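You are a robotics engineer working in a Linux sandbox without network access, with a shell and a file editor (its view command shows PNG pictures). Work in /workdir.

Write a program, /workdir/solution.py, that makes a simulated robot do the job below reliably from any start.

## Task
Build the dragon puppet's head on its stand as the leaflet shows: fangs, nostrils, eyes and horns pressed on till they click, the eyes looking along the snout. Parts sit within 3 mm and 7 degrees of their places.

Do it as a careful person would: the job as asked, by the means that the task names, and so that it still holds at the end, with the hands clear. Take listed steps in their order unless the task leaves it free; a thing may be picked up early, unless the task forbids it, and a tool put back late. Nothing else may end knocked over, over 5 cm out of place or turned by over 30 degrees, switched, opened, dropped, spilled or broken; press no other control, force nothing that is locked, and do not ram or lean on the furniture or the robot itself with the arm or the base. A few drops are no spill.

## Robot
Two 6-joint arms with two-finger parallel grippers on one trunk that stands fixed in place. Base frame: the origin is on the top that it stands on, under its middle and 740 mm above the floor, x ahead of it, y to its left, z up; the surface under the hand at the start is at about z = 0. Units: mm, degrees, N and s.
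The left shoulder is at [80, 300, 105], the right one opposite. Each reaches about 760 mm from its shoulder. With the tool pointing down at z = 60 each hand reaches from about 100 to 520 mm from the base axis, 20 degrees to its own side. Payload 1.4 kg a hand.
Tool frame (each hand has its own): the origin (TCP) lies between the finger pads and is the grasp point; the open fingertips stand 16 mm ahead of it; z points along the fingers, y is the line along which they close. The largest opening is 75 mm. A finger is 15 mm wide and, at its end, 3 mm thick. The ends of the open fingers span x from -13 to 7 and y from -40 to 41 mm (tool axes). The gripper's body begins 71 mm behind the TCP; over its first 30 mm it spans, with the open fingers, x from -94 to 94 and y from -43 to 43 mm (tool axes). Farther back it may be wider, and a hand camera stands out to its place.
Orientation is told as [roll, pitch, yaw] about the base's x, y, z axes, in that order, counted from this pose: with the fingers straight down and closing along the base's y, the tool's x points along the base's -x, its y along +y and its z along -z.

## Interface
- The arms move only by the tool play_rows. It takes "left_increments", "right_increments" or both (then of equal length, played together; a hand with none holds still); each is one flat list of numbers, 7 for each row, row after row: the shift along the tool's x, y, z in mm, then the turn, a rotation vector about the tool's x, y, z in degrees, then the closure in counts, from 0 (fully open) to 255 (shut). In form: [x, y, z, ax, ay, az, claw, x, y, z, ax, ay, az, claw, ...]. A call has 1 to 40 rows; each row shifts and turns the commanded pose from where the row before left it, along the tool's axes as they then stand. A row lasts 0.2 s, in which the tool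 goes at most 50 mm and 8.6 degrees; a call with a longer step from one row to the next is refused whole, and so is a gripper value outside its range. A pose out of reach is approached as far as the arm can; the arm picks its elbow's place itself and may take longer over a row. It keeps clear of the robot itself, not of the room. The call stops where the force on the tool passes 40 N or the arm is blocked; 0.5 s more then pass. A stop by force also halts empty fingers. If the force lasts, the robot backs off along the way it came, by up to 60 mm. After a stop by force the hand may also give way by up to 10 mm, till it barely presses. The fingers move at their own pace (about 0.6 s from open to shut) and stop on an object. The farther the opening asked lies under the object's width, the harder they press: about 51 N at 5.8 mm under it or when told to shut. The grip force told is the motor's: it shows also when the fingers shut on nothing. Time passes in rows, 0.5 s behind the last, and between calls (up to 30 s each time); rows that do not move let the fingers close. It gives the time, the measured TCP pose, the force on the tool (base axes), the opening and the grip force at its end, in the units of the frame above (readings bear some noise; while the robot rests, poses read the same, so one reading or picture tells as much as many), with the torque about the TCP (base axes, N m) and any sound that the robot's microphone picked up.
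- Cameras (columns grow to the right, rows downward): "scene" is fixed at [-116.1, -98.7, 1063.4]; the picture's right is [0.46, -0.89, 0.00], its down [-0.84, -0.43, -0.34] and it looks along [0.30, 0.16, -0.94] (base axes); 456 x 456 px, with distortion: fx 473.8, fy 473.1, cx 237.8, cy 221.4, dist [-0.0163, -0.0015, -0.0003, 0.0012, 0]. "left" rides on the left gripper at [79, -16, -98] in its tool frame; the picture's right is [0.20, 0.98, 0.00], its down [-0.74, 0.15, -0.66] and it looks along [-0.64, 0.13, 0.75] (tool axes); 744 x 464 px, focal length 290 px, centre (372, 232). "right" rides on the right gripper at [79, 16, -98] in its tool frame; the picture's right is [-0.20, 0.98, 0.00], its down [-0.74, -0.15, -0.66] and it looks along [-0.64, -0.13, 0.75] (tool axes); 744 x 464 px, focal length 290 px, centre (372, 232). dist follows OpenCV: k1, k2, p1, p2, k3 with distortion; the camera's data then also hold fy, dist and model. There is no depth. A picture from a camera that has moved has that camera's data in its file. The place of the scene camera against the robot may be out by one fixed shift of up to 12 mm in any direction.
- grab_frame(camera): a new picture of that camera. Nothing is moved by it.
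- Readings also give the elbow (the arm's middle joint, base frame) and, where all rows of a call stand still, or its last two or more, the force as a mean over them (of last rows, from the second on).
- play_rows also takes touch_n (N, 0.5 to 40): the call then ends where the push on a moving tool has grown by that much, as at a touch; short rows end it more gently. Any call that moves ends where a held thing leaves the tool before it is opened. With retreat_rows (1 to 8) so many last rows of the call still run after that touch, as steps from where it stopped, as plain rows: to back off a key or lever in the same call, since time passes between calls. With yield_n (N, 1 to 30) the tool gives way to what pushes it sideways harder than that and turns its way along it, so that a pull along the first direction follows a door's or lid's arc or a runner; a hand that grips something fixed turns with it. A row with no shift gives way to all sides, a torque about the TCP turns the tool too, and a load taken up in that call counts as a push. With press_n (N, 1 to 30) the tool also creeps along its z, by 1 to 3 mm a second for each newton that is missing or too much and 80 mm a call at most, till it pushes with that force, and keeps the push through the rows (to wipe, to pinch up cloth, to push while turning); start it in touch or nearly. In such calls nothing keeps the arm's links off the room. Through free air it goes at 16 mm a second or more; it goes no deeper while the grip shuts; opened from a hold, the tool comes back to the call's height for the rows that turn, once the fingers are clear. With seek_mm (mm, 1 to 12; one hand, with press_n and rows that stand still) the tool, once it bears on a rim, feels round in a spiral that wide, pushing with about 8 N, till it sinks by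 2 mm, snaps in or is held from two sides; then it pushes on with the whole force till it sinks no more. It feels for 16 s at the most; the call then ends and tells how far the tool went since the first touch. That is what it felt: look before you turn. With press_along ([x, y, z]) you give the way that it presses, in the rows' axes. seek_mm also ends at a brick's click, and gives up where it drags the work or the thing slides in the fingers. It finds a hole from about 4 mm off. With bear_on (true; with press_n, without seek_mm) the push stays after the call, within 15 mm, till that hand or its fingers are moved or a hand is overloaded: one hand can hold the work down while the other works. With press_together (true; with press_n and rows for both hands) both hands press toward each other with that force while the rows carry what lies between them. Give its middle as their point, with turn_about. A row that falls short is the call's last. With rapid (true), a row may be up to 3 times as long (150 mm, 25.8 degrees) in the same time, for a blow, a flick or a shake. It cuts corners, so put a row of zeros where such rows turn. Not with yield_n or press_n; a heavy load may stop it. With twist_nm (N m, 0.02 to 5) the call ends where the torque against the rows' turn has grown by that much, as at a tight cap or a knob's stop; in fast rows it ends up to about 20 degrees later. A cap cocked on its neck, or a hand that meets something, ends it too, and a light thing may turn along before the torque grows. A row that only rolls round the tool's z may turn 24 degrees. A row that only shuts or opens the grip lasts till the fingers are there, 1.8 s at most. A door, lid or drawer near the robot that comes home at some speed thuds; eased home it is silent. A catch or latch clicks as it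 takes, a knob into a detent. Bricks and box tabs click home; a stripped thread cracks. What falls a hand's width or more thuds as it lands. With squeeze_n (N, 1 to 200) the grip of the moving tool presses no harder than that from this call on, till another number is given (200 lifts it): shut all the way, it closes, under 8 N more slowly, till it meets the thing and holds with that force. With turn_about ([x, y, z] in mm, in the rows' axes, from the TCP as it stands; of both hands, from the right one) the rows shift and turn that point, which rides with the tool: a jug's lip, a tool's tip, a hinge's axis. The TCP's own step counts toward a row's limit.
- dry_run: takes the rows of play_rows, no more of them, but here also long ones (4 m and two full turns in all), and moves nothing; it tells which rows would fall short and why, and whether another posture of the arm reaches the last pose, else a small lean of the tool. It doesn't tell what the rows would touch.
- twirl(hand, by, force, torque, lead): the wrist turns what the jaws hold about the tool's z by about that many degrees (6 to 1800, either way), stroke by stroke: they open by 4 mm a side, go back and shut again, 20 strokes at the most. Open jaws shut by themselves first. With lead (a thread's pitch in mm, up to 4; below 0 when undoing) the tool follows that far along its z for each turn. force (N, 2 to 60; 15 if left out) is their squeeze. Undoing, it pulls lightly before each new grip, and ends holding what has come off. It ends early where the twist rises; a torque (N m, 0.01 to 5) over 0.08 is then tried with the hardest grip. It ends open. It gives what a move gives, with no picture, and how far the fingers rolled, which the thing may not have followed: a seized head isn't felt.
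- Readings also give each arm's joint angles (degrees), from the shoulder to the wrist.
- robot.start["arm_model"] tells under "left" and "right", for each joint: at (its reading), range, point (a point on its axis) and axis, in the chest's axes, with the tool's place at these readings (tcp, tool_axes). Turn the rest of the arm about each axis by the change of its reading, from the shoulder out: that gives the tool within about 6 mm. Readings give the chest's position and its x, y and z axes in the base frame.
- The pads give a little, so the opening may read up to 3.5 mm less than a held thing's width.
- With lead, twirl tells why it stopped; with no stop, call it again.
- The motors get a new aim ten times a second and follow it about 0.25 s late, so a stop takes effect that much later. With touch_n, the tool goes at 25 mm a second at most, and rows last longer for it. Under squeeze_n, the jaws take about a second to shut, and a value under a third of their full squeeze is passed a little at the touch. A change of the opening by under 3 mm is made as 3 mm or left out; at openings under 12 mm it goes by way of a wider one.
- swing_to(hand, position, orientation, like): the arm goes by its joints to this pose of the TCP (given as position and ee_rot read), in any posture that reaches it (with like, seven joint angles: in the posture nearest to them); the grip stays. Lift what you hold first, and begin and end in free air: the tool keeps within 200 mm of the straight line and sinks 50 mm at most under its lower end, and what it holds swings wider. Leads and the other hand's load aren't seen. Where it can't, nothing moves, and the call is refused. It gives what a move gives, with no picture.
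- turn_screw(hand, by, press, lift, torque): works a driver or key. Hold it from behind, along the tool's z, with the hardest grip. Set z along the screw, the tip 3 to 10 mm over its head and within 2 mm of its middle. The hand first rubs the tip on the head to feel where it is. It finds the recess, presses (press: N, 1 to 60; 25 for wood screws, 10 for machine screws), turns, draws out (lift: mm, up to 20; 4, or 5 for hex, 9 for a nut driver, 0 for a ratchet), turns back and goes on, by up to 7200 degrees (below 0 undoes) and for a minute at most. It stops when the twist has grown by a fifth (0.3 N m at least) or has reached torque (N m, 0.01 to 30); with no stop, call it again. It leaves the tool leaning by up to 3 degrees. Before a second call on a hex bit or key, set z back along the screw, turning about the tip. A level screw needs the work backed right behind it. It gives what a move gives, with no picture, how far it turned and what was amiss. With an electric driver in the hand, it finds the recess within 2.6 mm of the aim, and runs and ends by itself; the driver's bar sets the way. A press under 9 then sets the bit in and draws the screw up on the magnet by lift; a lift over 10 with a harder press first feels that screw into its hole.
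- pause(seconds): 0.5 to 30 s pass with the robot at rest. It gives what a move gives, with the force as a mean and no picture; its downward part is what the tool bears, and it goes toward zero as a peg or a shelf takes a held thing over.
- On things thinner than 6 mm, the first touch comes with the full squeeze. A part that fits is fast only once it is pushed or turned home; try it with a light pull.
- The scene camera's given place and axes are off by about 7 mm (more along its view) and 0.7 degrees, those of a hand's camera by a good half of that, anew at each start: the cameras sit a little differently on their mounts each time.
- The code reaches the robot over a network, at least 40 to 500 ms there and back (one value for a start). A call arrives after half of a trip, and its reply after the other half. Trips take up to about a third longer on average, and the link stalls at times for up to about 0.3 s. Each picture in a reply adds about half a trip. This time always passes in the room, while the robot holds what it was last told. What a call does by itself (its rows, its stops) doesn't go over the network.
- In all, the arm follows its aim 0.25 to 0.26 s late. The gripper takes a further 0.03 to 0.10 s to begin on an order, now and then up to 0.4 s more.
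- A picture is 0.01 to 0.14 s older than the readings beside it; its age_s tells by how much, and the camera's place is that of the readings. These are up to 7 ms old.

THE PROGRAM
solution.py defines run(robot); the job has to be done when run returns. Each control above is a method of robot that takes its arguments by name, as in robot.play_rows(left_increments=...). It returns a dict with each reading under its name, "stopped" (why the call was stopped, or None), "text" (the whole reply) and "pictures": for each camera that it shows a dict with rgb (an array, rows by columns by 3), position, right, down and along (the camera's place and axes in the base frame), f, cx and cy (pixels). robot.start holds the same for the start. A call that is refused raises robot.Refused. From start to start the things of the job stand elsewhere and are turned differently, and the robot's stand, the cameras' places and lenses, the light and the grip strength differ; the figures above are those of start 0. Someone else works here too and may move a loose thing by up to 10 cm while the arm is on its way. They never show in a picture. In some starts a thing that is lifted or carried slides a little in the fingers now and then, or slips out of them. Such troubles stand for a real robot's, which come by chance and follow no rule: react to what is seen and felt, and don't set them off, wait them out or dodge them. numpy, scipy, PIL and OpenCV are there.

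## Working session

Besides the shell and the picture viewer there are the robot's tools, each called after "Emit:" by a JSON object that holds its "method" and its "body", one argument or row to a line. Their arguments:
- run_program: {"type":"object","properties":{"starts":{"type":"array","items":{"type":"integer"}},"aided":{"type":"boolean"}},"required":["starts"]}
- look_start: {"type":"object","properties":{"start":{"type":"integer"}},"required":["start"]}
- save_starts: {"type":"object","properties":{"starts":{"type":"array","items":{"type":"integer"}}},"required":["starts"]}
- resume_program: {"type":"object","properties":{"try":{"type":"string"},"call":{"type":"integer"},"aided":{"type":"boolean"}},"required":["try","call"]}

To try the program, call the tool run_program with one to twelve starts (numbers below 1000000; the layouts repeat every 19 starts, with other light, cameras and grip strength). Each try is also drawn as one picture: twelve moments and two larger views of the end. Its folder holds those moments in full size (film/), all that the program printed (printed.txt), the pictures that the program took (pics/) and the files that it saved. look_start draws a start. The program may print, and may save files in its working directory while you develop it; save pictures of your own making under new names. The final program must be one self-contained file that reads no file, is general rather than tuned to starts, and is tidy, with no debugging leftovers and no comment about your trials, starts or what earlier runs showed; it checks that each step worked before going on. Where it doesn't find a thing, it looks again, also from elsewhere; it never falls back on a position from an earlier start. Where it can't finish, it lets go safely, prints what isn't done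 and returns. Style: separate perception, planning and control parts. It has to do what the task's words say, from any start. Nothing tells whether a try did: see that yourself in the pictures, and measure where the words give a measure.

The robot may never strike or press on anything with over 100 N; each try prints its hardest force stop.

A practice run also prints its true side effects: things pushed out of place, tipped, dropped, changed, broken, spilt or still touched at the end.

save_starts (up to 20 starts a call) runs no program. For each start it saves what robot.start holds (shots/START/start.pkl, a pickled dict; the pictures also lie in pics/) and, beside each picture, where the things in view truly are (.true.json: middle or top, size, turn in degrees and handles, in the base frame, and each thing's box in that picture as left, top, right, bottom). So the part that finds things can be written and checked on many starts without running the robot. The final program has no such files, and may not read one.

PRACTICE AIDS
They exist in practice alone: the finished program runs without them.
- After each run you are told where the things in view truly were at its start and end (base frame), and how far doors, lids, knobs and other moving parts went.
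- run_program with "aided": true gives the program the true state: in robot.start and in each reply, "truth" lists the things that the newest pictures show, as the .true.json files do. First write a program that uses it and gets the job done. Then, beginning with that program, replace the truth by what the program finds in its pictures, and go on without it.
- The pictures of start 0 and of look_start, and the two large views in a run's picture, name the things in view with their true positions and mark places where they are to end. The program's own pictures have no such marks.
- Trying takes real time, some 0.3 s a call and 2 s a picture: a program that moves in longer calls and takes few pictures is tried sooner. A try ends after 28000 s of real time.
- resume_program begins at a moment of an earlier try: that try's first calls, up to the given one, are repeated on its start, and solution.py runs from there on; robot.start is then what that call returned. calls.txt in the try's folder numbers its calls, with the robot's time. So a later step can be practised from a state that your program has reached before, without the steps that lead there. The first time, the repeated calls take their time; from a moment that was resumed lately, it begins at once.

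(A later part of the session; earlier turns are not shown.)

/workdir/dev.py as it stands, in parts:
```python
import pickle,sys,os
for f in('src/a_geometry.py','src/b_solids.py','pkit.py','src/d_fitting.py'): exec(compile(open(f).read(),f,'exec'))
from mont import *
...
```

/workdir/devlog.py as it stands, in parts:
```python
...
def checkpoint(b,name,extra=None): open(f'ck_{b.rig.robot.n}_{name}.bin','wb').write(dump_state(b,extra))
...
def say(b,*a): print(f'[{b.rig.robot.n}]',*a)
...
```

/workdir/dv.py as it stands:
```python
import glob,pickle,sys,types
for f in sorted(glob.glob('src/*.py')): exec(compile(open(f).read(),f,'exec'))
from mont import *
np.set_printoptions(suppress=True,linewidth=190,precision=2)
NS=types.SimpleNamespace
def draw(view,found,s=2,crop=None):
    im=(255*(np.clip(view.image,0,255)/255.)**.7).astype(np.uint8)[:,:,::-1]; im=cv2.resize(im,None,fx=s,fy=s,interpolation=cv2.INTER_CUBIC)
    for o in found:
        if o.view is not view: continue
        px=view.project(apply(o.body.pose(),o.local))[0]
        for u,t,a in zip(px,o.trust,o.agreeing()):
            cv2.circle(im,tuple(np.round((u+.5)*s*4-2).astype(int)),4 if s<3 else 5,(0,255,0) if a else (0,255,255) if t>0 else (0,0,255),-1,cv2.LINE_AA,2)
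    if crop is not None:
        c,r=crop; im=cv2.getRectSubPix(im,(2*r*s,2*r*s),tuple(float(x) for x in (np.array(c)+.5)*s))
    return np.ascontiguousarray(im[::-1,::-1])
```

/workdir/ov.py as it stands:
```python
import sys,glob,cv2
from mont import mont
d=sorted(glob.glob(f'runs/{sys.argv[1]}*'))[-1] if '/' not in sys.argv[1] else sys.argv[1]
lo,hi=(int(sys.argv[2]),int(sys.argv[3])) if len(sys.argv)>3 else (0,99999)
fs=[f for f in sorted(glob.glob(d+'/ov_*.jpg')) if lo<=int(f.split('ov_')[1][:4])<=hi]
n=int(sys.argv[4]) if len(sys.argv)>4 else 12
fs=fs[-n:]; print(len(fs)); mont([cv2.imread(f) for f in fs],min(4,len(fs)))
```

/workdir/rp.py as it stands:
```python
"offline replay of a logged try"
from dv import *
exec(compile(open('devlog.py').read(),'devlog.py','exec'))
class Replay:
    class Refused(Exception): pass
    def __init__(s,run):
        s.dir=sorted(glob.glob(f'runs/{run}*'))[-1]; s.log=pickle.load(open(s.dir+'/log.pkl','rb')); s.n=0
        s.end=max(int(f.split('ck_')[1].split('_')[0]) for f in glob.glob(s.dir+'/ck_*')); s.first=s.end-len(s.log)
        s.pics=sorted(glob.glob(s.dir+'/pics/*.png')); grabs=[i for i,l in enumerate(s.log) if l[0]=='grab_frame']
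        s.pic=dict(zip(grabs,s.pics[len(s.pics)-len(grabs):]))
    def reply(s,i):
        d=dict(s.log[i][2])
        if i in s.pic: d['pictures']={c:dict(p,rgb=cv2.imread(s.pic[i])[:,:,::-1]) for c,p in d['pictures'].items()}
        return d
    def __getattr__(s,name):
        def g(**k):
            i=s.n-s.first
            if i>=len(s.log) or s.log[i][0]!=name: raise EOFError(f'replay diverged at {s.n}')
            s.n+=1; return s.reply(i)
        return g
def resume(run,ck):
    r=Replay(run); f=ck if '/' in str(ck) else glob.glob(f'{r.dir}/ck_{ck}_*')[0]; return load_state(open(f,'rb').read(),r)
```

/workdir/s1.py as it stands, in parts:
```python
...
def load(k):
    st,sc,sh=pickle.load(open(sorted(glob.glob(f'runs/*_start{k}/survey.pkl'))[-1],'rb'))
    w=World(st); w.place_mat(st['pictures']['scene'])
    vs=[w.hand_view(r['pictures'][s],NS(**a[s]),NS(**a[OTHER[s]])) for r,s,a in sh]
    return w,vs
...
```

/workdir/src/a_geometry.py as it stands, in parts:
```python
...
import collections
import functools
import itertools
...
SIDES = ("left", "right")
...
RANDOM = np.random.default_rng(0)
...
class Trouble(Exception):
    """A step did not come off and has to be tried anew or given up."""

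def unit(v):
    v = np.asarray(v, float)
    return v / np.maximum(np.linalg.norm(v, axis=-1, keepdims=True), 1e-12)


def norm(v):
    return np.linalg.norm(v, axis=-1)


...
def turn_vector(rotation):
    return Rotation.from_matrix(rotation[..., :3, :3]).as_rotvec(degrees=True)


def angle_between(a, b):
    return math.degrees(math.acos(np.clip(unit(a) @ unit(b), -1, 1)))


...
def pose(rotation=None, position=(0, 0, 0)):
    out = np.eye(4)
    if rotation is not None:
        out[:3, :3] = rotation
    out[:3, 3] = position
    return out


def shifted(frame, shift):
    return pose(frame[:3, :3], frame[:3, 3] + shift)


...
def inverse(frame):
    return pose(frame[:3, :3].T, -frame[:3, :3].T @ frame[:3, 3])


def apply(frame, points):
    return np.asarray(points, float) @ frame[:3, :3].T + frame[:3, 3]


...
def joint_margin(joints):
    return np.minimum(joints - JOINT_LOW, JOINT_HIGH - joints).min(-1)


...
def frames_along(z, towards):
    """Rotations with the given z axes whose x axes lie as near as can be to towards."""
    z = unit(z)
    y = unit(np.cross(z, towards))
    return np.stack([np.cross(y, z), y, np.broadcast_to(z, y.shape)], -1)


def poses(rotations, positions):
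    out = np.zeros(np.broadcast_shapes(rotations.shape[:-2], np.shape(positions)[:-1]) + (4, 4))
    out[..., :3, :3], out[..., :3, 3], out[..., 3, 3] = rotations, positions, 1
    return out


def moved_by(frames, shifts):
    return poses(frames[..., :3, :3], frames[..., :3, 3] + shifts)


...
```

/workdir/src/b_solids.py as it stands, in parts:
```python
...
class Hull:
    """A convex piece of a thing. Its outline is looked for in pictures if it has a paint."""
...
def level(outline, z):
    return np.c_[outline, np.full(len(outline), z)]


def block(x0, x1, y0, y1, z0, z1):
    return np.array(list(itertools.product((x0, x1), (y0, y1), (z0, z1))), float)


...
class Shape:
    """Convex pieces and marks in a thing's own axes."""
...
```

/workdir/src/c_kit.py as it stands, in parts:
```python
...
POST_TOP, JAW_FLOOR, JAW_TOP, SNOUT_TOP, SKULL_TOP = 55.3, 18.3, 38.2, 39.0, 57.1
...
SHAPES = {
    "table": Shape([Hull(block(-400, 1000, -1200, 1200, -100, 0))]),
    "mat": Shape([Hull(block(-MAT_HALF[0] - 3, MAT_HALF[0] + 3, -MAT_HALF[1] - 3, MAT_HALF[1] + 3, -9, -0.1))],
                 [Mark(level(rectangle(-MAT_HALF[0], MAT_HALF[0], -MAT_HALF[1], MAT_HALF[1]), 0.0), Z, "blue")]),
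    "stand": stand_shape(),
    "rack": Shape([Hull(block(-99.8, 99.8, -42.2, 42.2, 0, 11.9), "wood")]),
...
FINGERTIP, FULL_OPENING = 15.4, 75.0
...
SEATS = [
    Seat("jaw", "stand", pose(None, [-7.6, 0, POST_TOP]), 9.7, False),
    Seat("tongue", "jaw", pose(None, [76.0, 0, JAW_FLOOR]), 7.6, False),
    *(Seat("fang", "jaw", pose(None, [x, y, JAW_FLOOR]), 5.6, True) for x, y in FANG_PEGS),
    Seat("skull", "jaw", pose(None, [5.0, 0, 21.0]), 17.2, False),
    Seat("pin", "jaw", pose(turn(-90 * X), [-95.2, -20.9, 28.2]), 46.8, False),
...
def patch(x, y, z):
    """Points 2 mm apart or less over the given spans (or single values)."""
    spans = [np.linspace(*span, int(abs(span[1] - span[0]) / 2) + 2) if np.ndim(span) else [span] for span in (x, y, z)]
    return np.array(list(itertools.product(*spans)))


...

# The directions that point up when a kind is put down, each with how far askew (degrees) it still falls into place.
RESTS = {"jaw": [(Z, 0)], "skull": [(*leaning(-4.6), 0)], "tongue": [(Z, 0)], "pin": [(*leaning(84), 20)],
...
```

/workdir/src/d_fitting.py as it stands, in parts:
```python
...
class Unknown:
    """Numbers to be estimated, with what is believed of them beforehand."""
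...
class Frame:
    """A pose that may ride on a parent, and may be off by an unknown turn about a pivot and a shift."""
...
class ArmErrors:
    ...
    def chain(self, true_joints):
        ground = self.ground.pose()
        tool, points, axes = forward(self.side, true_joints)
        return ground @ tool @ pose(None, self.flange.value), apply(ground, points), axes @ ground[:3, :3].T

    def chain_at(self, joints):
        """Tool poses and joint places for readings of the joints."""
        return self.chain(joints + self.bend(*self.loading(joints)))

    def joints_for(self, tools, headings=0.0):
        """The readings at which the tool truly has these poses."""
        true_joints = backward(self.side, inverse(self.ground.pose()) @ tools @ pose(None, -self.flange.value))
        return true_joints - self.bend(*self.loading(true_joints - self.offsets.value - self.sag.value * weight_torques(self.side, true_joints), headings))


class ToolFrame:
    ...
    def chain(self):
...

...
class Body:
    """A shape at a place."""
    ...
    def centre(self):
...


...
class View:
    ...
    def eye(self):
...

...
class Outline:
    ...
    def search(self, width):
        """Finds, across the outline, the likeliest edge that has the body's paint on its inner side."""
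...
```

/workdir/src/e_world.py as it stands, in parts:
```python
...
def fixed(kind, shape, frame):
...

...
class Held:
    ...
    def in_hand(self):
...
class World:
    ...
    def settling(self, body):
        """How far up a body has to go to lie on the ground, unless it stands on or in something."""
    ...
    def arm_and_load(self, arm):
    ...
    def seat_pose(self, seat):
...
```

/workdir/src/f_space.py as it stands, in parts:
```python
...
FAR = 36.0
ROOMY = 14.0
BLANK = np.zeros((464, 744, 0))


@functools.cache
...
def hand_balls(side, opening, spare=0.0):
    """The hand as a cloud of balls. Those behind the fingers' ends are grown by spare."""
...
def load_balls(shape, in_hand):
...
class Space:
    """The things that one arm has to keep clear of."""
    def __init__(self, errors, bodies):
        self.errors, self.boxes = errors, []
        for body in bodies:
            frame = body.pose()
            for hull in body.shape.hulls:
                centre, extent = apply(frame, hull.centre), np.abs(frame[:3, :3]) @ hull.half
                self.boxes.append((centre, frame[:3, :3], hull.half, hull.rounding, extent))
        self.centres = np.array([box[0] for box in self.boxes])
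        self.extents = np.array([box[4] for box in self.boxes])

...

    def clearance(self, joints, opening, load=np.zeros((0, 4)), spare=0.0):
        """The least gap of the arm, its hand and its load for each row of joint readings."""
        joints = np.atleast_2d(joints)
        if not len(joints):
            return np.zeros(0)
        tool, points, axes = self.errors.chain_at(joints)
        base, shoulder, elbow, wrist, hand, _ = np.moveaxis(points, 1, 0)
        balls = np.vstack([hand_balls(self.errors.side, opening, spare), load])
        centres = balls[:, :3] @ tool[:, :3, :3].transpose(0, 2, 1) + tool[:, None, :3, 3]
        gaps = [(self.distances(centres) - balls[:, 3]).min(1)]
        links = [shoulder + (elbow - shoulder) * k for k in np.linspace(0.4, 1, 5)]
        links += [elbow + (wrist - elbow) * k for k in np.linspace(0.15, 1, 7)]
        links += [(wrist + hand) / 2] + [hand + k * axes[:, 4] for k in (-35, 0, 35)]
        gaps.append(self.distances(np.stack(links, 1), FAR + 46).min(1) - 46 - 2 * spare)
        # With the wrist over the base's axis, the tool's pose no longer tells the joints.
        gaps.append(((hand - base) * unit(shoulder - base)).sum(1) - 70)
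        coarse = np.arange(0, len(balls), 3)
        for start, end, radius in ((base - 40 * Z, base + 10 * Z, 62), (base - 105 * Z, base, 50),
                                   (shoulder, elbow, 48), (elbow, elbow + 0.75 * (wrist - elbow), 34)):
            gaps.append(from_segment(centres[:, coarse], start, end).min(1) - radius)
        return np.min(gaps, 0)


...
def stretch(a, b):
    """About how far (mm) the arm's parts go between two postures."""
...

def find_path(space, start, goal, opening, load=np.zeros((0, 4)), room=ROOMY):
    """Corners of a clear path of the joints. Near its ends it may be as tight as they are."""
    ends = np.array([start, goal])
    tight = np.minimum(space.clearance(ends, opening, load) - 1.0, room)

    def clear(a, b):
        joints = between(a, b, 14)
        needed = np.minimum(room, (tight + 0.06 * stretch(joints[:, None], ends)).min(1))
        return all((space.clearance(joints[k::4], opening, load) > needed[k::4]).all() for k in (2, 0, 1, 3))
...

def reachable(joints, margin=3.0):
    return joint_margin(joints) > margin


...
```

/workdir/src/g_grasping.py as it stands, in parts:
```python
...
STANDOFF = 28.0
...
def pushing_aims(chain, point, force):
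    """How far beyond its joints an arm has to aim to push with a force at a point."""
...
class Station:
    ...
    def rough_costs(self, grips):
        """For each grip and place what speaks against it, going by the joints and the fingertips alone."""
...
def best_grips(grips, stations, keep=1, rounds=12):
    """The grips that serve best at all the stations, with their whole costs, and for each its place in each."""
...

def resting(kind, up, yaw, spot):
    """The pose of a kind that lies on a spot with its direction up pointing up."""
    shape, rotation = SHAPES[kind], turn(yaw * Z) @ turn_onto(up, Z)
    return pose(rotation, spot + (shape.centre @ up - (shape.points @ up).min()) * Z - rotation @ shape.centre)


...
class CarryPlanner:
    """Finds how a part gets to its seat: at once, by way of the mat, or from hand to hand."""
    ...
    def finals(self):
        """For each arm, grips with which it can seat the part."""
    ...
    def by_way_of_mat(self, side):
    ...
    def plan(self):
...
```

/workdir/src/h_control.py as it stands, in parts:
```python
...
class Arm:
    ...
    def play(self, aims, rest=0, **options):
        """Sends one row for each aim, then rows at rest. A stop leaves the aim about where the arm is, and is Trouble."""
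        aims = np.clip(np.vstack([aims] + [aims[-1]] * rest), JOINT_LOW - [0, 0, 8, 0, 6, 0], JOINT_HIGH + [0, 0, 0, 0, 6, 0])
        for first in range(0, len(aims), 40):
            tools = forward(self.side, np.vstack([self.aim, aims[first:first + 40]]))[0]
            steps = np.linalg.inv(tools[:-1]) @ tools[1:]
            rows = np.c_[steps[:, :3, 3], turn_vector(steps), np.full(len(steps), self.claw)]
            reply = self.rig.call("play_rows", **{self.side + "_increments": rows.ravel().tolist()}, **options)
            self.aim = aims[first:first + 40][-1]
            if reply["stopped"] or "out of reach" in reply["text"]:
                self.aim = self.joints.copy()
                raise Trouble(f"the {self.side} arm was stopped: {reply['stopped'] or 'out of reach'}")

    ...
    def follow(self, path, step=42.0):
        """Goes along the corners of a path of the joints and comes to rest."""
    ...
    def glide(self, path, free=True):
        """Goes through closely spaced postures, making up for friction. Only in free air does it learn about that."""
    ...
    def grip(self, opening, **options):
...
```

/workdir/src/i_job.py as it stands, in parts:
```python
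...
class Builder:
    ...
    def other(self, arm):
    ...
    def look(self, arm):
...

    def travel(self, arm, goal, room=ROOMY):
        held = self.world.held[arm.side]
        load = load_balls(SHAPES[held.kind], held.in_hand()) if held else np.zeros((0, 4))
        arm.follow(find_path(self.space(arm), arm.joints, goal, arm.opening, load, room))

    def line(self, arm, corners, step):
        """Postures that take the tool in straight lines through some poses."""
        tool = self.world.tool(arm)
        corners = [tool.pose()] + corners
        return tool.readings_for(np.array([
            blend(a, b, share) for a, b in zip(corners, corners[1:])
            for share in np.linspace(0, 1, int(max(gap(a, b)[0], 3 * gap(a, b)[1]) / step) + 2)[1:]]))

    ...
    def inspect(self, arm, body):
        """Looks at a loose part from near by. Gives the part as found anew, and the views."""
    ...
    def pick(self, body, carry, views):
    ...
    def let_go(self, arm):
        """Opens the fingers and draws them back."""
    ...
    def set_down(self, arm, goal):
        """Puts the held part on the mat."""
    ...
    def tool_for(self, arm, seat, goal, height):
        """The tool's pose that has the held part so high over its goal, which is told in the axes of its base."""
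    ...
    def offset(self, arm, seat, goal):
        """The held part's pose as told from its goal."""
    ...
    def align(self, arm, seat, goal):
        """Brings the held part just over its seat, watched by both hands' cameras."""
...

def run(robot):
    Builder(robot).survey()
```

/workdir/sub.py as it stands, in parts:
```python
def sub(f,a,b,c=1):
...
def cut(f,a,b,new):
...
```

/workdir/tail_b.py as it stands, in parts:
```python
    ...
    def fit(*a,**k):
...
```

```bash
cd /workdir && cat > x3.py <<'EOF'
from rp import *
import re
out=pickle.load(open('runs/021_start0/dry.pkl','rb'))
b,_=resume('012',49); w=b.world
sp=Space(w.errors['left'],w.arm_and_load(b.arms['right'])); print(b.arms['right'].joints)
ok=[]
for qs,t in out:
    m=re.search(r"row (\d+): the arm would meet",t)
    i=int(m.group(1)) if m else 41
    ok.append(sp.clearance(qs[:i],75).min())
    if m and 'other' in t.split(';')[0]: print(sp.clearance(qs[i-2:i+1],75).round(),end=' ')
print(np.sort(ok)[:20].round())
EOF
python3 x3.py
```

```text
[ -4.5   25.45  65.99  75.33 104.35  85.46]
[ 11.  -4. -34.] [ 17.  -9. -33.] [ 25.  -4. -31.] [ 30.  12. -11.] [ 30.   7. -19.] [30. 25. 20.] [26.  6. -9.] [30. 30. 30.] [30. 21. -9.] [30.  9. -9.] [30. 30. 16.] [ 30.  17. -12.] [-11. -12. -33.] [ -5.   1. -13.] [ 30.   7. -27.] [30. 23. 12.] [-68. -57. -55. -53. -49. -45. -39. -37. -33. -32. -27. -25. -23. -21. -20. -18. -18. -14. -13. -13.]
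```

```bash
cd /workdir
cp -r src tmp/src_ctx3 && cat > e1.py <<'EOF'
from sub import *
# ---- space: own base, raised travel
sub('f_space.py','''((base - 40 * Z, base + 10 * Z, 62), (base - 105 * Z, base, 50),
                                   (shoulder, elbow, 48), (elbow, elbow + 0.75 * (wrist - elbow), 34)):''','''((base - 105 * Z, base + 10 * Z, 90), (shoulder, elbow, 52),
                                   (elbow, elbow + 0.75 * (wrist - elbow), 34)):''')
sub('f_space.py','''        self.errors, self.boxes = errors, []
''','''        self.errors, self.bodies, self.boxes = errors, bodies, []
''')
sub('f_space.py','''ROOMY = 14.0
''','''ROOMY = 14.0
CRUISE = 80.0
NO_LOAD = np.zeros((0, 4))
''')
sub('f_space.py','load=np.zeros((0, 4)), spare','load=NO_LOAD, spare')
sub('f_space.py','load=np.zeros((0, 4)), room=ROOMY','load, room')
sub('f_space.py','''def reachable(joints''','''def raised(space, joints, opening, load, room):
    """The posture straight above at which the hand and its load pass over what lies about, and their height."""
    tool = space.errors.chain_at(joints)[0]
    lowest = apply(tool, np.vstack([hand_balls(space.errors.side, opening), load])[:, :3])[:, 2].min()
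    rises = np.linspace(0, max(CRUISE - lowest, 0), 9)
    postures = space.errors.joints_for(moved_by(tool, rises[:, None] * Z))
    gaps = space.clearance(postures, opening, load)
    clear = reachable(postures, 1) & (gaps > np.minimum(gaps[0] - 0.5 + 0.05 * rises, room))
    last = int(np.cumprod(clear[1:]).sum())
    return postures[last] if rises[last] > 1 else joints, lowest + rises[last]


def high_path(space, start, goal, opening, load, room):
    """A clear path that keeps high over the table, where things may lie that are not known."""
    if stretch(start, goal) < 90:
        return find_path(space, start, goal, opening, load, room)
    ends, heights = zip(*(raised(space, joints, opening, load, room) for joints in (start, goal)))
    floor = Shape([Hull(block(150, 900, -900, 900, -50, min(*heights, CRUISE) - room - 10))])
    higher = Space(space.errors, space.bodies + [fixed("unknown", floor, np.eye(4))])
    if (higher.clearance(ends, opening, load) > np.minimum(space.clearance(ends, opening, load), room) - 0.5).all():
        space = higher
    path = [start] + find_path(space, *ends, opening, load, room) + [goal]
    return [start] + [joints for before, joints in zip(path, path[1:]) if joints is not before]


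def reachable(joints''')
# ---- poking
sub('g_grasping.py','''def resting(kind''','''def plan_poke(space, spots, way, force):
    """A tool pose at which shut fingers can push on one of the spots along a way, and that spot."""
    count = 6000
    axes = frames_along(way + RANDOM.normal(size=(count, 3)) * 0.45, RANDOM.normal(size=(count, 3)))
    corners = block(-4.5, 6.8, -2.7, 2.7, FINGERTIP, FINGERTIP) @ axes.transpose(0, 2, 1)
    touched = RANDOM.choice(spots, count)
    tools = poses(axes, touched - corners.mean(1) - np.ptp(corners @ way, axis=1)[:, None] / 2 * way)
    joints, back = (space.errors.joints_for(moved_by(tools, -way * height)) for height in (6, STANDOFF))
    beyond = pushing_aims(space.errors.chain_at(joints), touched, force * way)
    margin = np.min([joint_margin(each) for each in (joints, back, joints + beyond)], 0)
    costs = np.where((margin > 2) & (axes[:, :, 2] @ way > 0.55), 3 * np.exp(-np.abs(margin) / 5), np.inf)
    costs += 2 * (1 - axes[:, :, 2] @ way) + 0.05 * norm(beyond[:, 3:])
    best = np.argsort(costs)[:min(400, np.isfinite(costs).sum())]
    things = Space(space.errors, [body for body in space.bodies if body.kind not in ("arm", "finger")])
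    robot = Space(space.errors, [body for body in space.bodies if body.kind in ("arm", "finger")])
    for postures in (joints[best], back[best]):
        room, apart = things.clearance(postures, 0.0, spare=3.0), robot.clearance(postures, 0.0)
        costs[best] += np.where((room > 2.5) & (apart > 15), 6 * np.exp(-np.abs(apart - 15) / 6), np.inf)
    if not np.isfinite(costs[best]).any():
        raise Trouble("there is no room for a hand to push")
    index = best[costs[best].argmin()]
    return tools[index], touched[index]


def resting(kind''')
sub('c_kit.py','''# The directions that point up when''','''# Where a hand may hold a base down while a part is pressed on beyond the stand's front post, or its rear one.
HOLDS = {("jaw", 1): patch((-68, -35), (-3, 3), JAW_TOP), ("jaw", -1): patch((-20, 0), (-3, 3), JAW_TOP),
         ("skull", 1): patch((-95, -50), (-2, 2), SKULL_TOP), ("skull", -1): patch((31, 33), (-9, 9), SNOUT_TOP)}

# The directions that point up when''')
cut('i_job.py','    def travel(','    def line(','''    def travel(self, arm, goal, room=ROOMY):
        held = self.world.held[arm.side]
        load = load_balls(SHAPES[held.kind], held.in_hand()) if held else NO_LOAD
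        for more in (0, 8, 14):
            with contextlib.suppress(OutOfReach):
                return arm.follow(high_path(self.space(arm), arm.joints, goal, arm.opening, load, room + more))
        raise Trouble(f"the {arm.side} arm does not get there")

''')
sub('a_geometry.py','import functools','import contextlib\nimport functools')
sub('a_geometry.py','''def unit(v)''','''class OutOfReach(Trouble):
    """The robot would not take an arm all the way."""


def unit(v)''')
sub('h_control.py','''                raise Trouble(f"the {self.side} arm was stopped: {reply['stopped'] or 'out of reach'}")''','''                if reply["stopped"]:
                    raise Trouble(f"the {self.side} arm was stopped: {reply['stopped']}")
                raise OutOfReach(f"a pose is out of the {self.side} arm's reach")''')
sub('i_job.py','''

def run(robot):''','''
    def height(self, arm, seat, goal):
        return self.offset(arm, seat, goal)[2, 3]

    def wiggle(self, arm, seat, goal, height):
        """Rubs the held part round about on what it has caught on."""
        turns = np.linspace(0, 3, 25)
        ring = level(np.c_[np.cos(2 * math.pi * turns), np.sin(2 * math.pi * turns)] * (1 + turns[:, None]), 0.0)
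        self.glide(arm, [self.tool_for(arm, seat, shifted(goal, goal[:3, :3] @ aside), height) for aside in [*ring, 0 * Z]])

    def insert(self, arm, seat, goal):
        """Lowers the held part into its seat as far as it goes with a light push."""
        height, wiggled = self.height(arm, seat, goal), False
        while True:
            aim = max(min(height, seat.depth) - 5, -2)
            self.glide(arm, [self.tool_for(arm, seat, goal, aim)], step=2)
            before, height = height, self.height(arm, seat, goal)
            if height < 2.2:
                return
            if height > min(before, seat.depth) - 2:
                if wiggled:
                    return
                self.wiggle(arm, seat, goal, aim)
                height, wiggled = self.height(arm, seat, goal), True

    @contextlib.contextmanager
    def pushing(self, arm, point, way):
        """Gives a function that sets how hard the arm pushes at a point along a way. Afterwards the push ends."""
        joints, aims = arm.joints.copy(), pushing_aims(self.world.tool(arm).chain(), point, way)
        try:
            yield lambda force: arm.push(joints, 1.12 * force * aims)
        finally:
            arm.push(joints, 0 * aims)

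    @contextlib.contextmanager
    def bearing_on(self, arm, base, spots, way, force):
        """Pushes on one of some spots of a base with shut fingers. Spots and way are told in its axes."""
        world = self.world
        way = base.pose()[:3, :3] @ way
        tool, spot = plan_poke(self.space(arm), apply(base.pose(), spots), way, force)
        tool, spot = inverse(base.pose()) @ tool, apply(inverse(base.pose()), spot)
        arm.grip(0)
        self.travel(arm, world.errors[arm.side].joints_for(shifted(base.pose() @ tool, -STANDOFF * way)))
        world.fit([self.look(arm)], [base])
        self.glide(arm, [shifted(base.pose() @ tool, -4 * way)], 1.0)
        self.glide(arm, [shifted(base.pose() @ tool, 2 * way)], step=2)
        with self.pushing(arm, apply(base.pose(), spot), way) as push:
            push(force)
            yield
        self.glide(arm, [shifted(world.tool(arm).pose(), -STANDOFF * way)])

    def press(self, arm, seat, goal):
        """Presses the held part home, harder and harder, while the other hand keeps the head from tipping."""
        world = self.world
        place, base = world.seat_pose(seat), world.base(seat)
        beyond = apply(inverse(world.stand.pose()), place[:3, 3])[0]
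        with contextlib.ExitStack() as stack:
            if abs(beyond) > 66:
                stack.enter_context(self.bearing_on(self.other(arm), base, HOLDS[seat.base, np.sign(beyond)], -Z, 14.0))
            push = stack.enter_context(self.pushing(arm, place[:3, 3], -place[:3, 2]))
            for force in (7, 12, 17, 22, 27, 32):
                push(force)
                say(self, 'push', force, self.offset(arm, seat, goal)[:3, 3].round(1), arm.force, self.other(arm).force, self.rig.sounds)
                if "snap" in self.rig.sounds or not seat.clicks and self.height(arm, seat, goal) < 0.5 - 0.15 * force:
                    break


def run(robot):''')
EOF
python3 e1.py && cat > tail_a.py <<'EOF'
def fetch(b,seat,body=None):
    w=b.world; body=body or next(x for x in w.loose if x.kind==seat.kind)
    c=CarryPlanner(w,body,seat).plan(); arm=b.arms[c.side]
    body,views=b.inspect(arm,body); say(b,seat.kind,'at',body.centre(),'settle',round(w.settling(body),1))
    c=CarryPlanner(w,body,seat).plan(); arm=b.arms[c.side]; say(b,c.side,c.kind,round(c.cost,1),'lean',round(angle_between((c.start@c.grip.tools)[:3,2],-Z)),round(angle_between((c.goal@c.grip.tools)[:3,2],-Z)))
    goal=inverse(w.base(seat).pose())@c.goal
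    b.pick(body,c,views); say(b,'picked',arm.opening)
    if c.kind=='mat': return fetch(b,seat,b.set_down(arm,c.goal))
    return arm,c,goal
def show(b,arm,seat,goal,tag):
    o=b.offset(arm,seat,goal); say(b,tag,o[:3,3].round(1),turn_vector(o).round(1),'F',arm.force,b.rig.sounds or '')
def seen(b,arm,seat,goal):
    w=b.world; w.fit([b.look(arm),b.look(b.other(arm))],[w.base(seat)]); show(b,arm,seat,goal,'seen')
def place(b,arm,seat,goal):
    w=b.world; views=b.align(arm,seat,goal); show(b,arm,seat,goal,'aligned'); checkpoint(b,'aligned',(arm.side,goal)); b.rig.sounds.clear()
    b.insert(arm,seat,goal); show(b,arm,seat,goal,'in'); seen(b,arm,seat,goal); checkpoint(b,'down',(arm.side,goal))
def done(b,arm,seat,goal):
    w=b.world; b.let_go(arm); w.built.append(Body(seat.kind,SHAPES[seat.kind],Frame(goal,Unknown([1]*3+[1]*3),SHAPES[seat.kind].centre,w.base(seat).frame)))
    w.fit([b.look(arm),b.look(b.other(arm))],[w.built[-1],w.base(seat)]); say(b,'built',w.built[-1].frame.error.value,'base',w.base(seat).frame.error.value); checkpoint(b,'built')
def finish(b,arm,seat,goal):
    z=b.height(arm,seat,goal)
    if z>seat.depth-2: return False
    if seat.clicks and 'snap' not in b.rig.sounds or z>1.2: b.press(arm,seat,goal); seen(b,arm,seat,goal)
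    if b.height(arm,seat,goal)>3: return False
    done(b,arm,seat,goal); return True
def through(b,seats):
    for seat in seats:
        arm,c,goal=fetch(b,seat); checkpoint(b,'picked',(arm.side,goal)); place(b,arm,seat,goal)
        if not finish(b,arm,seat,goal): return
EOF
cat tail_a.py - > tail_b.py <<'EOF'
@guarded
def run(b,extra):
    b.rig.sounds.clear()
    if finish(b,b.arms[extra[0]],SEATS[3],extra[1]): through(b,SEATS[4:7])
EOF
./build.sh tail_b.py runs/019_start0/ck_282_down.bin; python3 - <<'EOF'
from rp import *
b,ex=resume('019',282); w=b.world; arm=b.arms['right']; base=w.base(SEATS[3])
t=time.time(); T,s=plan_poke(b.space(arm),apply(base.pose(),HOLDS['jaw',1]),-Z,14); print(time.time()-t,T,s,w.errors['right'].joints_for(T))
print(high_path(b.space(arm),arm.joints,w.errors['right'].joints_for(shifted(T,28*Z)),0,NO_LOAD,14))
EOF
```

```text
0.20380616188049316 [[ -0.71  -0.66   0.22 360.61]
 [ -0.63   0.75   0.21  23.76]
 [ -0.31   0.01  -0.95 118.97]
 [  0.     0.     0.     1.  ]] [363.23  26.31 102.19] [47.29 26.9  70.5  59.77 91.27 12.97]
[array([ 74.14,  10.07, 128.54, -24.15, 108.23, -85.6 ]), array([ 58.9 ,  -2.37, 104.71, -28.13, 121.34, -69.71]), array([47.24, 28.1 , 62.26, 66.81, 91.25, 12.93])]
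```

Emit:
{"method": "resume_program", "body": {
  "try": "019_start0",
  "call": 282
}}

```text
start 0: the program ran to its end; ended at 856 s after 89 calls; force stops 0; side effects: none; picture: runs/022_start0/film.png
truly, at the start (base frame, mm): lower jaw middle [345.0, 372.0, 28.0], turned -90.0 degrees; red tongue middle [198.0, 429.0, 14.0], turned -120.0 degrees; dragon skull middle [440.0, 379.0, 44.0], turned -90.0 degrees; yellow locking pin middle [328.0, -61.0, 15.0], turned -108.0 degrees; orange snout crest middle [410.0, -145.0, 31.0], turned -90.0 degrees; red neck frill middle [465.0, -195.0, 48.0], turned -90.0 degrees; purple ear middle [410.0, -220.0, 36.0], turned -90.0 degrees; purple ear middle [410.0, -270.0, 36.0], turned -90.0 degrees; white fang middle [298.0, 338.0, 15.0], turned -34.0 degrees; white fang middle [217.0, 43.0, 15.0], turned 46.0 degrees; white fang middle [208.0, 295.0, 15.0], turned -4.0 degrees; lime nostril middle [151.0, -183.0, 6.0], turned 71.0 degrees; round eye middle [358.0, -363.0, 13.0], turned 84.0 degrees; yellow horn middle [295.0, -100.0, 15.0], turned 65.0 degrees; lime nostril middle [328.0, -162.0, 15.0], turned 37.0 degrees; round eye middle [338.0, -268.0, 22.0], turned -21.0 degrees
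truly, at the end (base frame, mm): lower jaw middle [370.0, 87.0, 83.0], turned -90.0 degrees; red tongue middle [370.0, 162.0, 87.0], turned -90.0 degrees; dragon skull middle [440.0, 379.0, 44.0], turned -90.0 degrees; yellow locking pin middle [328.0, -61.0, 15.0], turned -108.0 degrees; orange snout crest middle [410.0, -145.0, 31.0], turned -90.0 degrees; red neck frill middle [465.0, -195.0, 48.0], turned -90.0 degrees; white fang middle [387.0, 183.0, 91.0], turned 48.0 degrees; white fang middle [515.0, 383.0, 6.0], turned -98.0 degrees; white fang middle [387.0, 143.0, 91.0], turned 56.0 degrees; white fang middle [354.0, 143.0, 91.0], turned -153.0 degrees; lime nostril middle [151.0, -183.0, 6.0], turned 71.0 degrees; round eye middle [358.0, -363.0, 13.0], turned 84.0 degrees; yellow horn middle [295.0, -100.0, 15.0], turned 65.0 degrees; lime nostril middle [328.0, -162.0, 15.0], turned 37.0 degrees; yellow horn middle [247.0, -207.0, 15.0], turned -47.0 degrees; head stand middle [370.0, 95.0, 42.0], turned -90.0 degrees
[290] push 7 [-0.1 -0.8 -0.1] [ 0.7 -0.7  8.1] [ 0.1 -0.5 13.6] []
[291] push 12 [-0.1 -1.2 -0.9] [ 0.9  0.6 14.2] [-0.2  0.3 14.7] []
[292] push 17 [-0.6 -1.  -2.6] [-0.7  0.6 16.7] [ 0.   1.  14.8] ['snap']
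[297] seen [ 0.  -0.2 -0.1] [ 0.1 -0.5  0.3] F [-0.7  0.  -1.1] ['snap']
[301] built [-0.36  0.1  -0.04  0.09  0.03  0.31] base [ 0.28 -0.1   0.16 -0.64  1.39 -0.28]
[308] fang at [198.25 299.86  15.73] settle -0.7
[308] left seat 3.9 lean 18 71
[328] picked 10.6
[352] aligned [ 0.2 -0.4  7.1] [ 0.2 -4.   0. ] F [-0.8 -0.4 -0.8] ['snap']
[356] in [ 0.8 -0.7  2.2] [-0.3 -0.5 -0.1] F [-1.  -0.5  3.1] 
[358] seen [-2.1 -0.8  2.7] [-0.8  2.   0. ] F [-1.  -0.5  3.1] 
[359] push 7 [-4.1 -2.8 -0.2] [-0.1  0.6  6.8] [-0.5 -0.6  0.5] []
[360] push 12 [-5.6 -2.6 -2.5] [ 0.1  0.3 12.5] [ 0.1  0.2 -0.2] []
[361] push 17 [-7.3 -3.5 -7.3] [ 0.8  0.4 13.4] [ 0.1 -0.3  0.8] []
[362] push 22 [-10.4  -3.1 -11.3] [ 1.5 -0.2 19.5] [ 0.4 -0.6 -0.1] []
[363] push 27 [-14.   -3.  -14.5] [-0.5 -0.3 25.2] [-1.  -0.4  0.1] ['snap']
[367] seen [-2.  -0.5  0.5] [ 0.5 12.4 -0.3] F [-0.3 -0.1 -0.9] ['snap']
[371] built [ 0.   -0.24  0.03 -0.09 -0.01  0.1 ] base [ 0.07  0.12  0.39 -0.24  0.58  0.08]
Traceback (most recent call last):
  File "solution.py", line 2441, in run
    try: f(b,extra)
         ~^^^^^^^^^
  File "solution.py", line 2478, in run
    if finish(b,b.arms[extra[0]],SEATS[3],extra[1]): through(b,SEATS[4:7])
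                                                     ~~~~~~~^^^^^^^^^^^^^^
  File "solution.py", line 2473, in through
    arm,c,goal=fetch(b,seat); checkpoint(b,'picked',(arm.side,goal)); place(b,arm,seat,goal)
               ~~~~~^^^^^^^^
  File "solution.py", line 2448, in fetch
    c=CarryPlanner(w,body,seat).plan(); arm=b.arms[c.side]
  File "solution.py", line 2014, in plan
    raise Trouble(f"no way to carry the {self.kind}")
<run_path>.Trouble: no way to carry the fang

taken
cpu 5 calls 371
```

```bash
cd /workdir && python3 ov.py 022 345 371 12; python3 - <<'EOF'
from rp import *
log=pickle.load(open('runs/022_start0/log.pkl','rb'))
for i,(n,k,d) in enumerate(log):
    if 283+i>=336 and 283+i<=366 and n=='play_rows' and 'left_increments' in k: print(283+i,np.array(d['left_joint angles'])[[0,1,3,4,5,6]],d['left_position'],d['left_opening'],d['left_contact_force'],d['left_moment'])
EOF
```

```text
10
336 [ 55.1 -16.2 142.9   3.9 148.7  36.6] [333.9, 132.6, 114.2] 10.6 [0.7, -0.7, 0.0] [0.03, 0.0, 0.04]
337 [ 55.2 -15.7 142.7   4.4 148.9  36.8] [333.3, 131.8, 112.7] 10.6 [0.6, 0.9, -0.5] [0.04, -0.02, 0.0]
338 [ 55.1 -15.7 142.7   3.9 148.9  36.8] [334.4, 131.5, 113.6] 10.6 [0.5, -0.3, 0.4] [0.02, 0.01, 0.02]
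341 [ 54.9 -16.  142.    5.9 147.5  37.8] [332.9, 129.9, 113.7] 10.6 [-0.4, -0.6, -0.1] [-0.02, -0.01, 0.02]
342 [ 54.8 -16.  142.    6.  147.5  37.5] [333.5, 130.8, 113.5] 10.6 [0.0, -0.5, 0.5] [-0.03, -0.01, 0.01]
345 [ 54.6 -15.9 141.9   6.1 147.7  37.7] [334.2, 132.3, 113.0] 10.6 [0.2, -0.4, 0.2] [-0.01, -0.01, 0.01]
346 [ 54.8 -15.8 141.6   6.6 147.8  38.1] [333.6, 131.5, 113.5] 10.6 [-0.7, 0.4, 0.2] [-0.02, -0.02, -0.02]
347 [ 54.7 -16.1 142.3   5.4 148.   37.7] [334.0, 132.1, 113.4] 10.6 [0.4, -1.0, 0.7] [-0.03, 0.04, -0.04]
350 [ 53.1 -15.3 138.5  12.1 144.2  39.5] [335.3, 131.0, 113.8] 10.6 [-0.8, -0.4, -0.8] [0.0, -0.04, -0.01]
353 [ 51.3 -14.3 136.5  15.2 140.9  40.7] [337.6, 130.7, 110.5] 10.6 [-1.1, 0.9, -0.3] [0.03, -0.06, 0.03]
354 [ 51.2 -14.3 136.6  15.2 140.8  40.7] [337.6, 130.9, 109.8] 10.6 [-1.4, 0.2, 2.8] [0.05, 0.03, -0.03]
355 [ 51.2 -14.5 136.6  15.1 140.3  40.4] [337.3, 130.0, 110.2] 10.6 [0.5, -1.2, 1.6] [0.05, 0.01, -0.02]
356 [ 51.1 -14.5 136.7  15.  140.3  40.3] [337.6, 130.7, 109.8] 10.6 [-1.0, -0.5, 3.1] [0.06, 0.03, -0.01]
359 [ 51.2 -14.5 137.   14.7 139.3  40.6] [336.2, 128.3, 107.1] 10.6 [-0.1, 0.6, 6.8] [-0.03, -0.1, -0.01]
360 [ 51.2 -14.1 136.7  15.5 138.8  40.7] [335.0, 128.0, 104.8] 10.6 [0.1, 0.3, 12.5] [0.0, -0.17, -0.02]
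361 [ 51.2 -13.8 137.1  15.1 138.   40.4] [333.8, 126.7, 100.1] 10.4 [0.8, 0.4, 13.4] [0.04, -0.24, -0.06]
362 [ 51.  -13.9 137.5  15.4 136.7  40.3] [331.2, 126.4, 96.3] 10.4 [1.5, -0.2, 19.5] [0.02, -0.27, -0.05]
363 [ 51.1 -13.9 137.5  16.4 135.6  40.4] [328.1, 125.7, 93.2] 10.4 [-0.5, -0.3, 25.2] [-0.08, -0.32, 0.02]
364 [ 51.4 -14.4 136.8  15.9 139.1  40.3] [333.5, 128.8, 105.6] 10.4 [0.4, -0.9, 6.5] [-0.02, 0.02, -0.02]
365 [ 51.1 -14.5 136.5  16.1 139.5  40.4] [335.3, 131.1, 107.7] 10.4 [-0.3, -0.1, -0.9] [-0.04, 0.02, -0.01]
```

View /workdir/tmp/a.png

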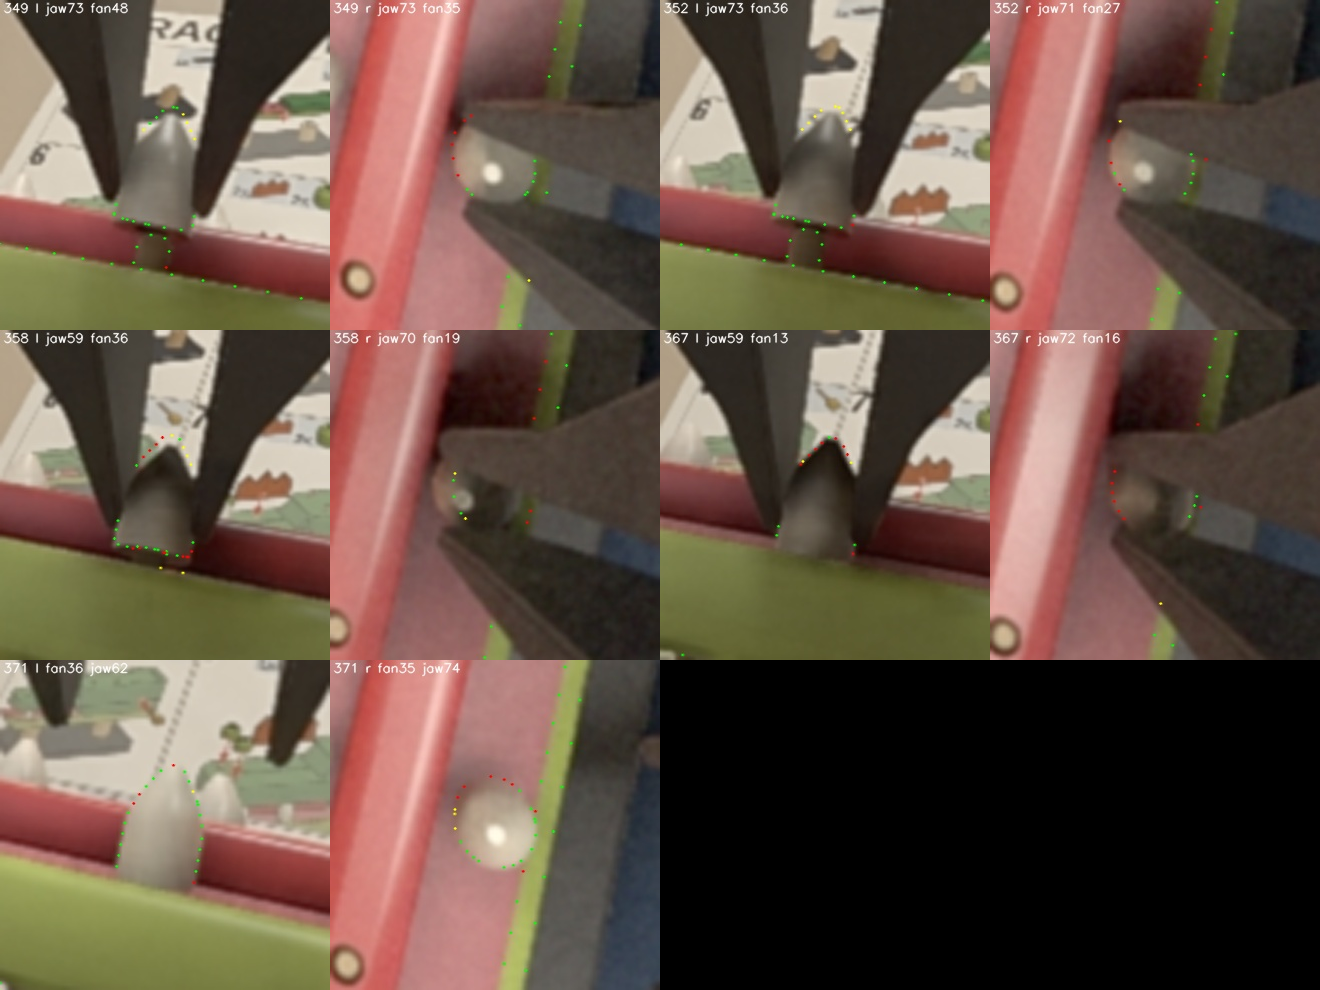

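```bash
cd /workdir && export OMP_NUM_THREADS=1 OPENBLAS_NUM_THREADS=1; cat > x3.py <<'EOF'
from rp import *
b,ex=resume('022','371'); w=b.world
for x in w.loose+w.landmarks+w.blocks: print(x.kind,x.centre().round(),x.pose()[:3,2].round(2),round(getattr(x,'merit',0),2),end=' | ')
body=next(x for x in w.loose if x.kind=='fang'); print(w.settling(body))
p=CarryPlanner(w,body,SEATS[5])
for s in SIDES:
    c=p.picking[s].rough_costs(p.grips); print(s,np.isfinite(c).sum(), len(best_grips(p.grips,[p.picking[s]],50)[0].costs), len(p.finals[s].costs))
    g,(i,)=best_grips(p.grips,[p.picking[s]],5); print(g.costs)
    print([(c.cost,c.kind) for c in p.by_way_of_mat(s)])
EOF
python3 x3.py
```

```text
skull [431. 388.  44.] [-0.  0.  1.] 0.61 | frill [ 463. -186.   46.] [ 0. -0.  1.] 0.54 | crest [ 407. -136.   30.] [-0.01 -0.01  1.  ] 0.78 | ear [ 408. -211.   35.] [-0.01 -0.    1.  ] 0.91 | ear [ 409. -261.   36.] [-0.01  0.01  1.  ] 0.8 | pin [325. -53.  16.] [-0.95  0.3   0.11] 0.86 | horn [292. -93.  16.] [-0.62  0.77 -0.13] 0.84 | horn [ 245. -200.   16.] [ 0.95  0.28 -0.13] 0.84 | nostril [ 325. -154.   16.] [ 0.   -0.02  1.  ] 0.76 | nostril [ 149. -178.    7.] [-0.01 -0.    1.  ] 0.45 | eye [ 336. -260.   23.] [-0.01 -0.01  1.  ] 0.68 | fang [513. 390.   4.] [0.   0.14 0.99] 0.5 | eye [ 357. -355.   13.] [-0.04  0.01  1.  ] 0.34 | mat [344. 103.   4.] [-0. -0.  1.] 0 | leaflet [602. 105. 134.] [-0. -0.  1.] 0.52 | stand [366. 102.  41.] [0. 0. 1.] 0.65 | rack [ 436. -187.   16.] [ 0.02 -0.01  1.  ] 0.62 | block [243. -14.  22.] [0. 0. 1.] 0 | block [274. -13.  22.] [0. 0. 1.] 0 | block [417. 294.  16.] [0. 0. 1.] 0 | block [416. 453.  17.] [0. 0. 1.] 0 | block [457. 280.  16.] [0. 0. 1.] 0 | 0.0
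left 0 0 60
[]
[]
right 0 0 48
[]
[]
```

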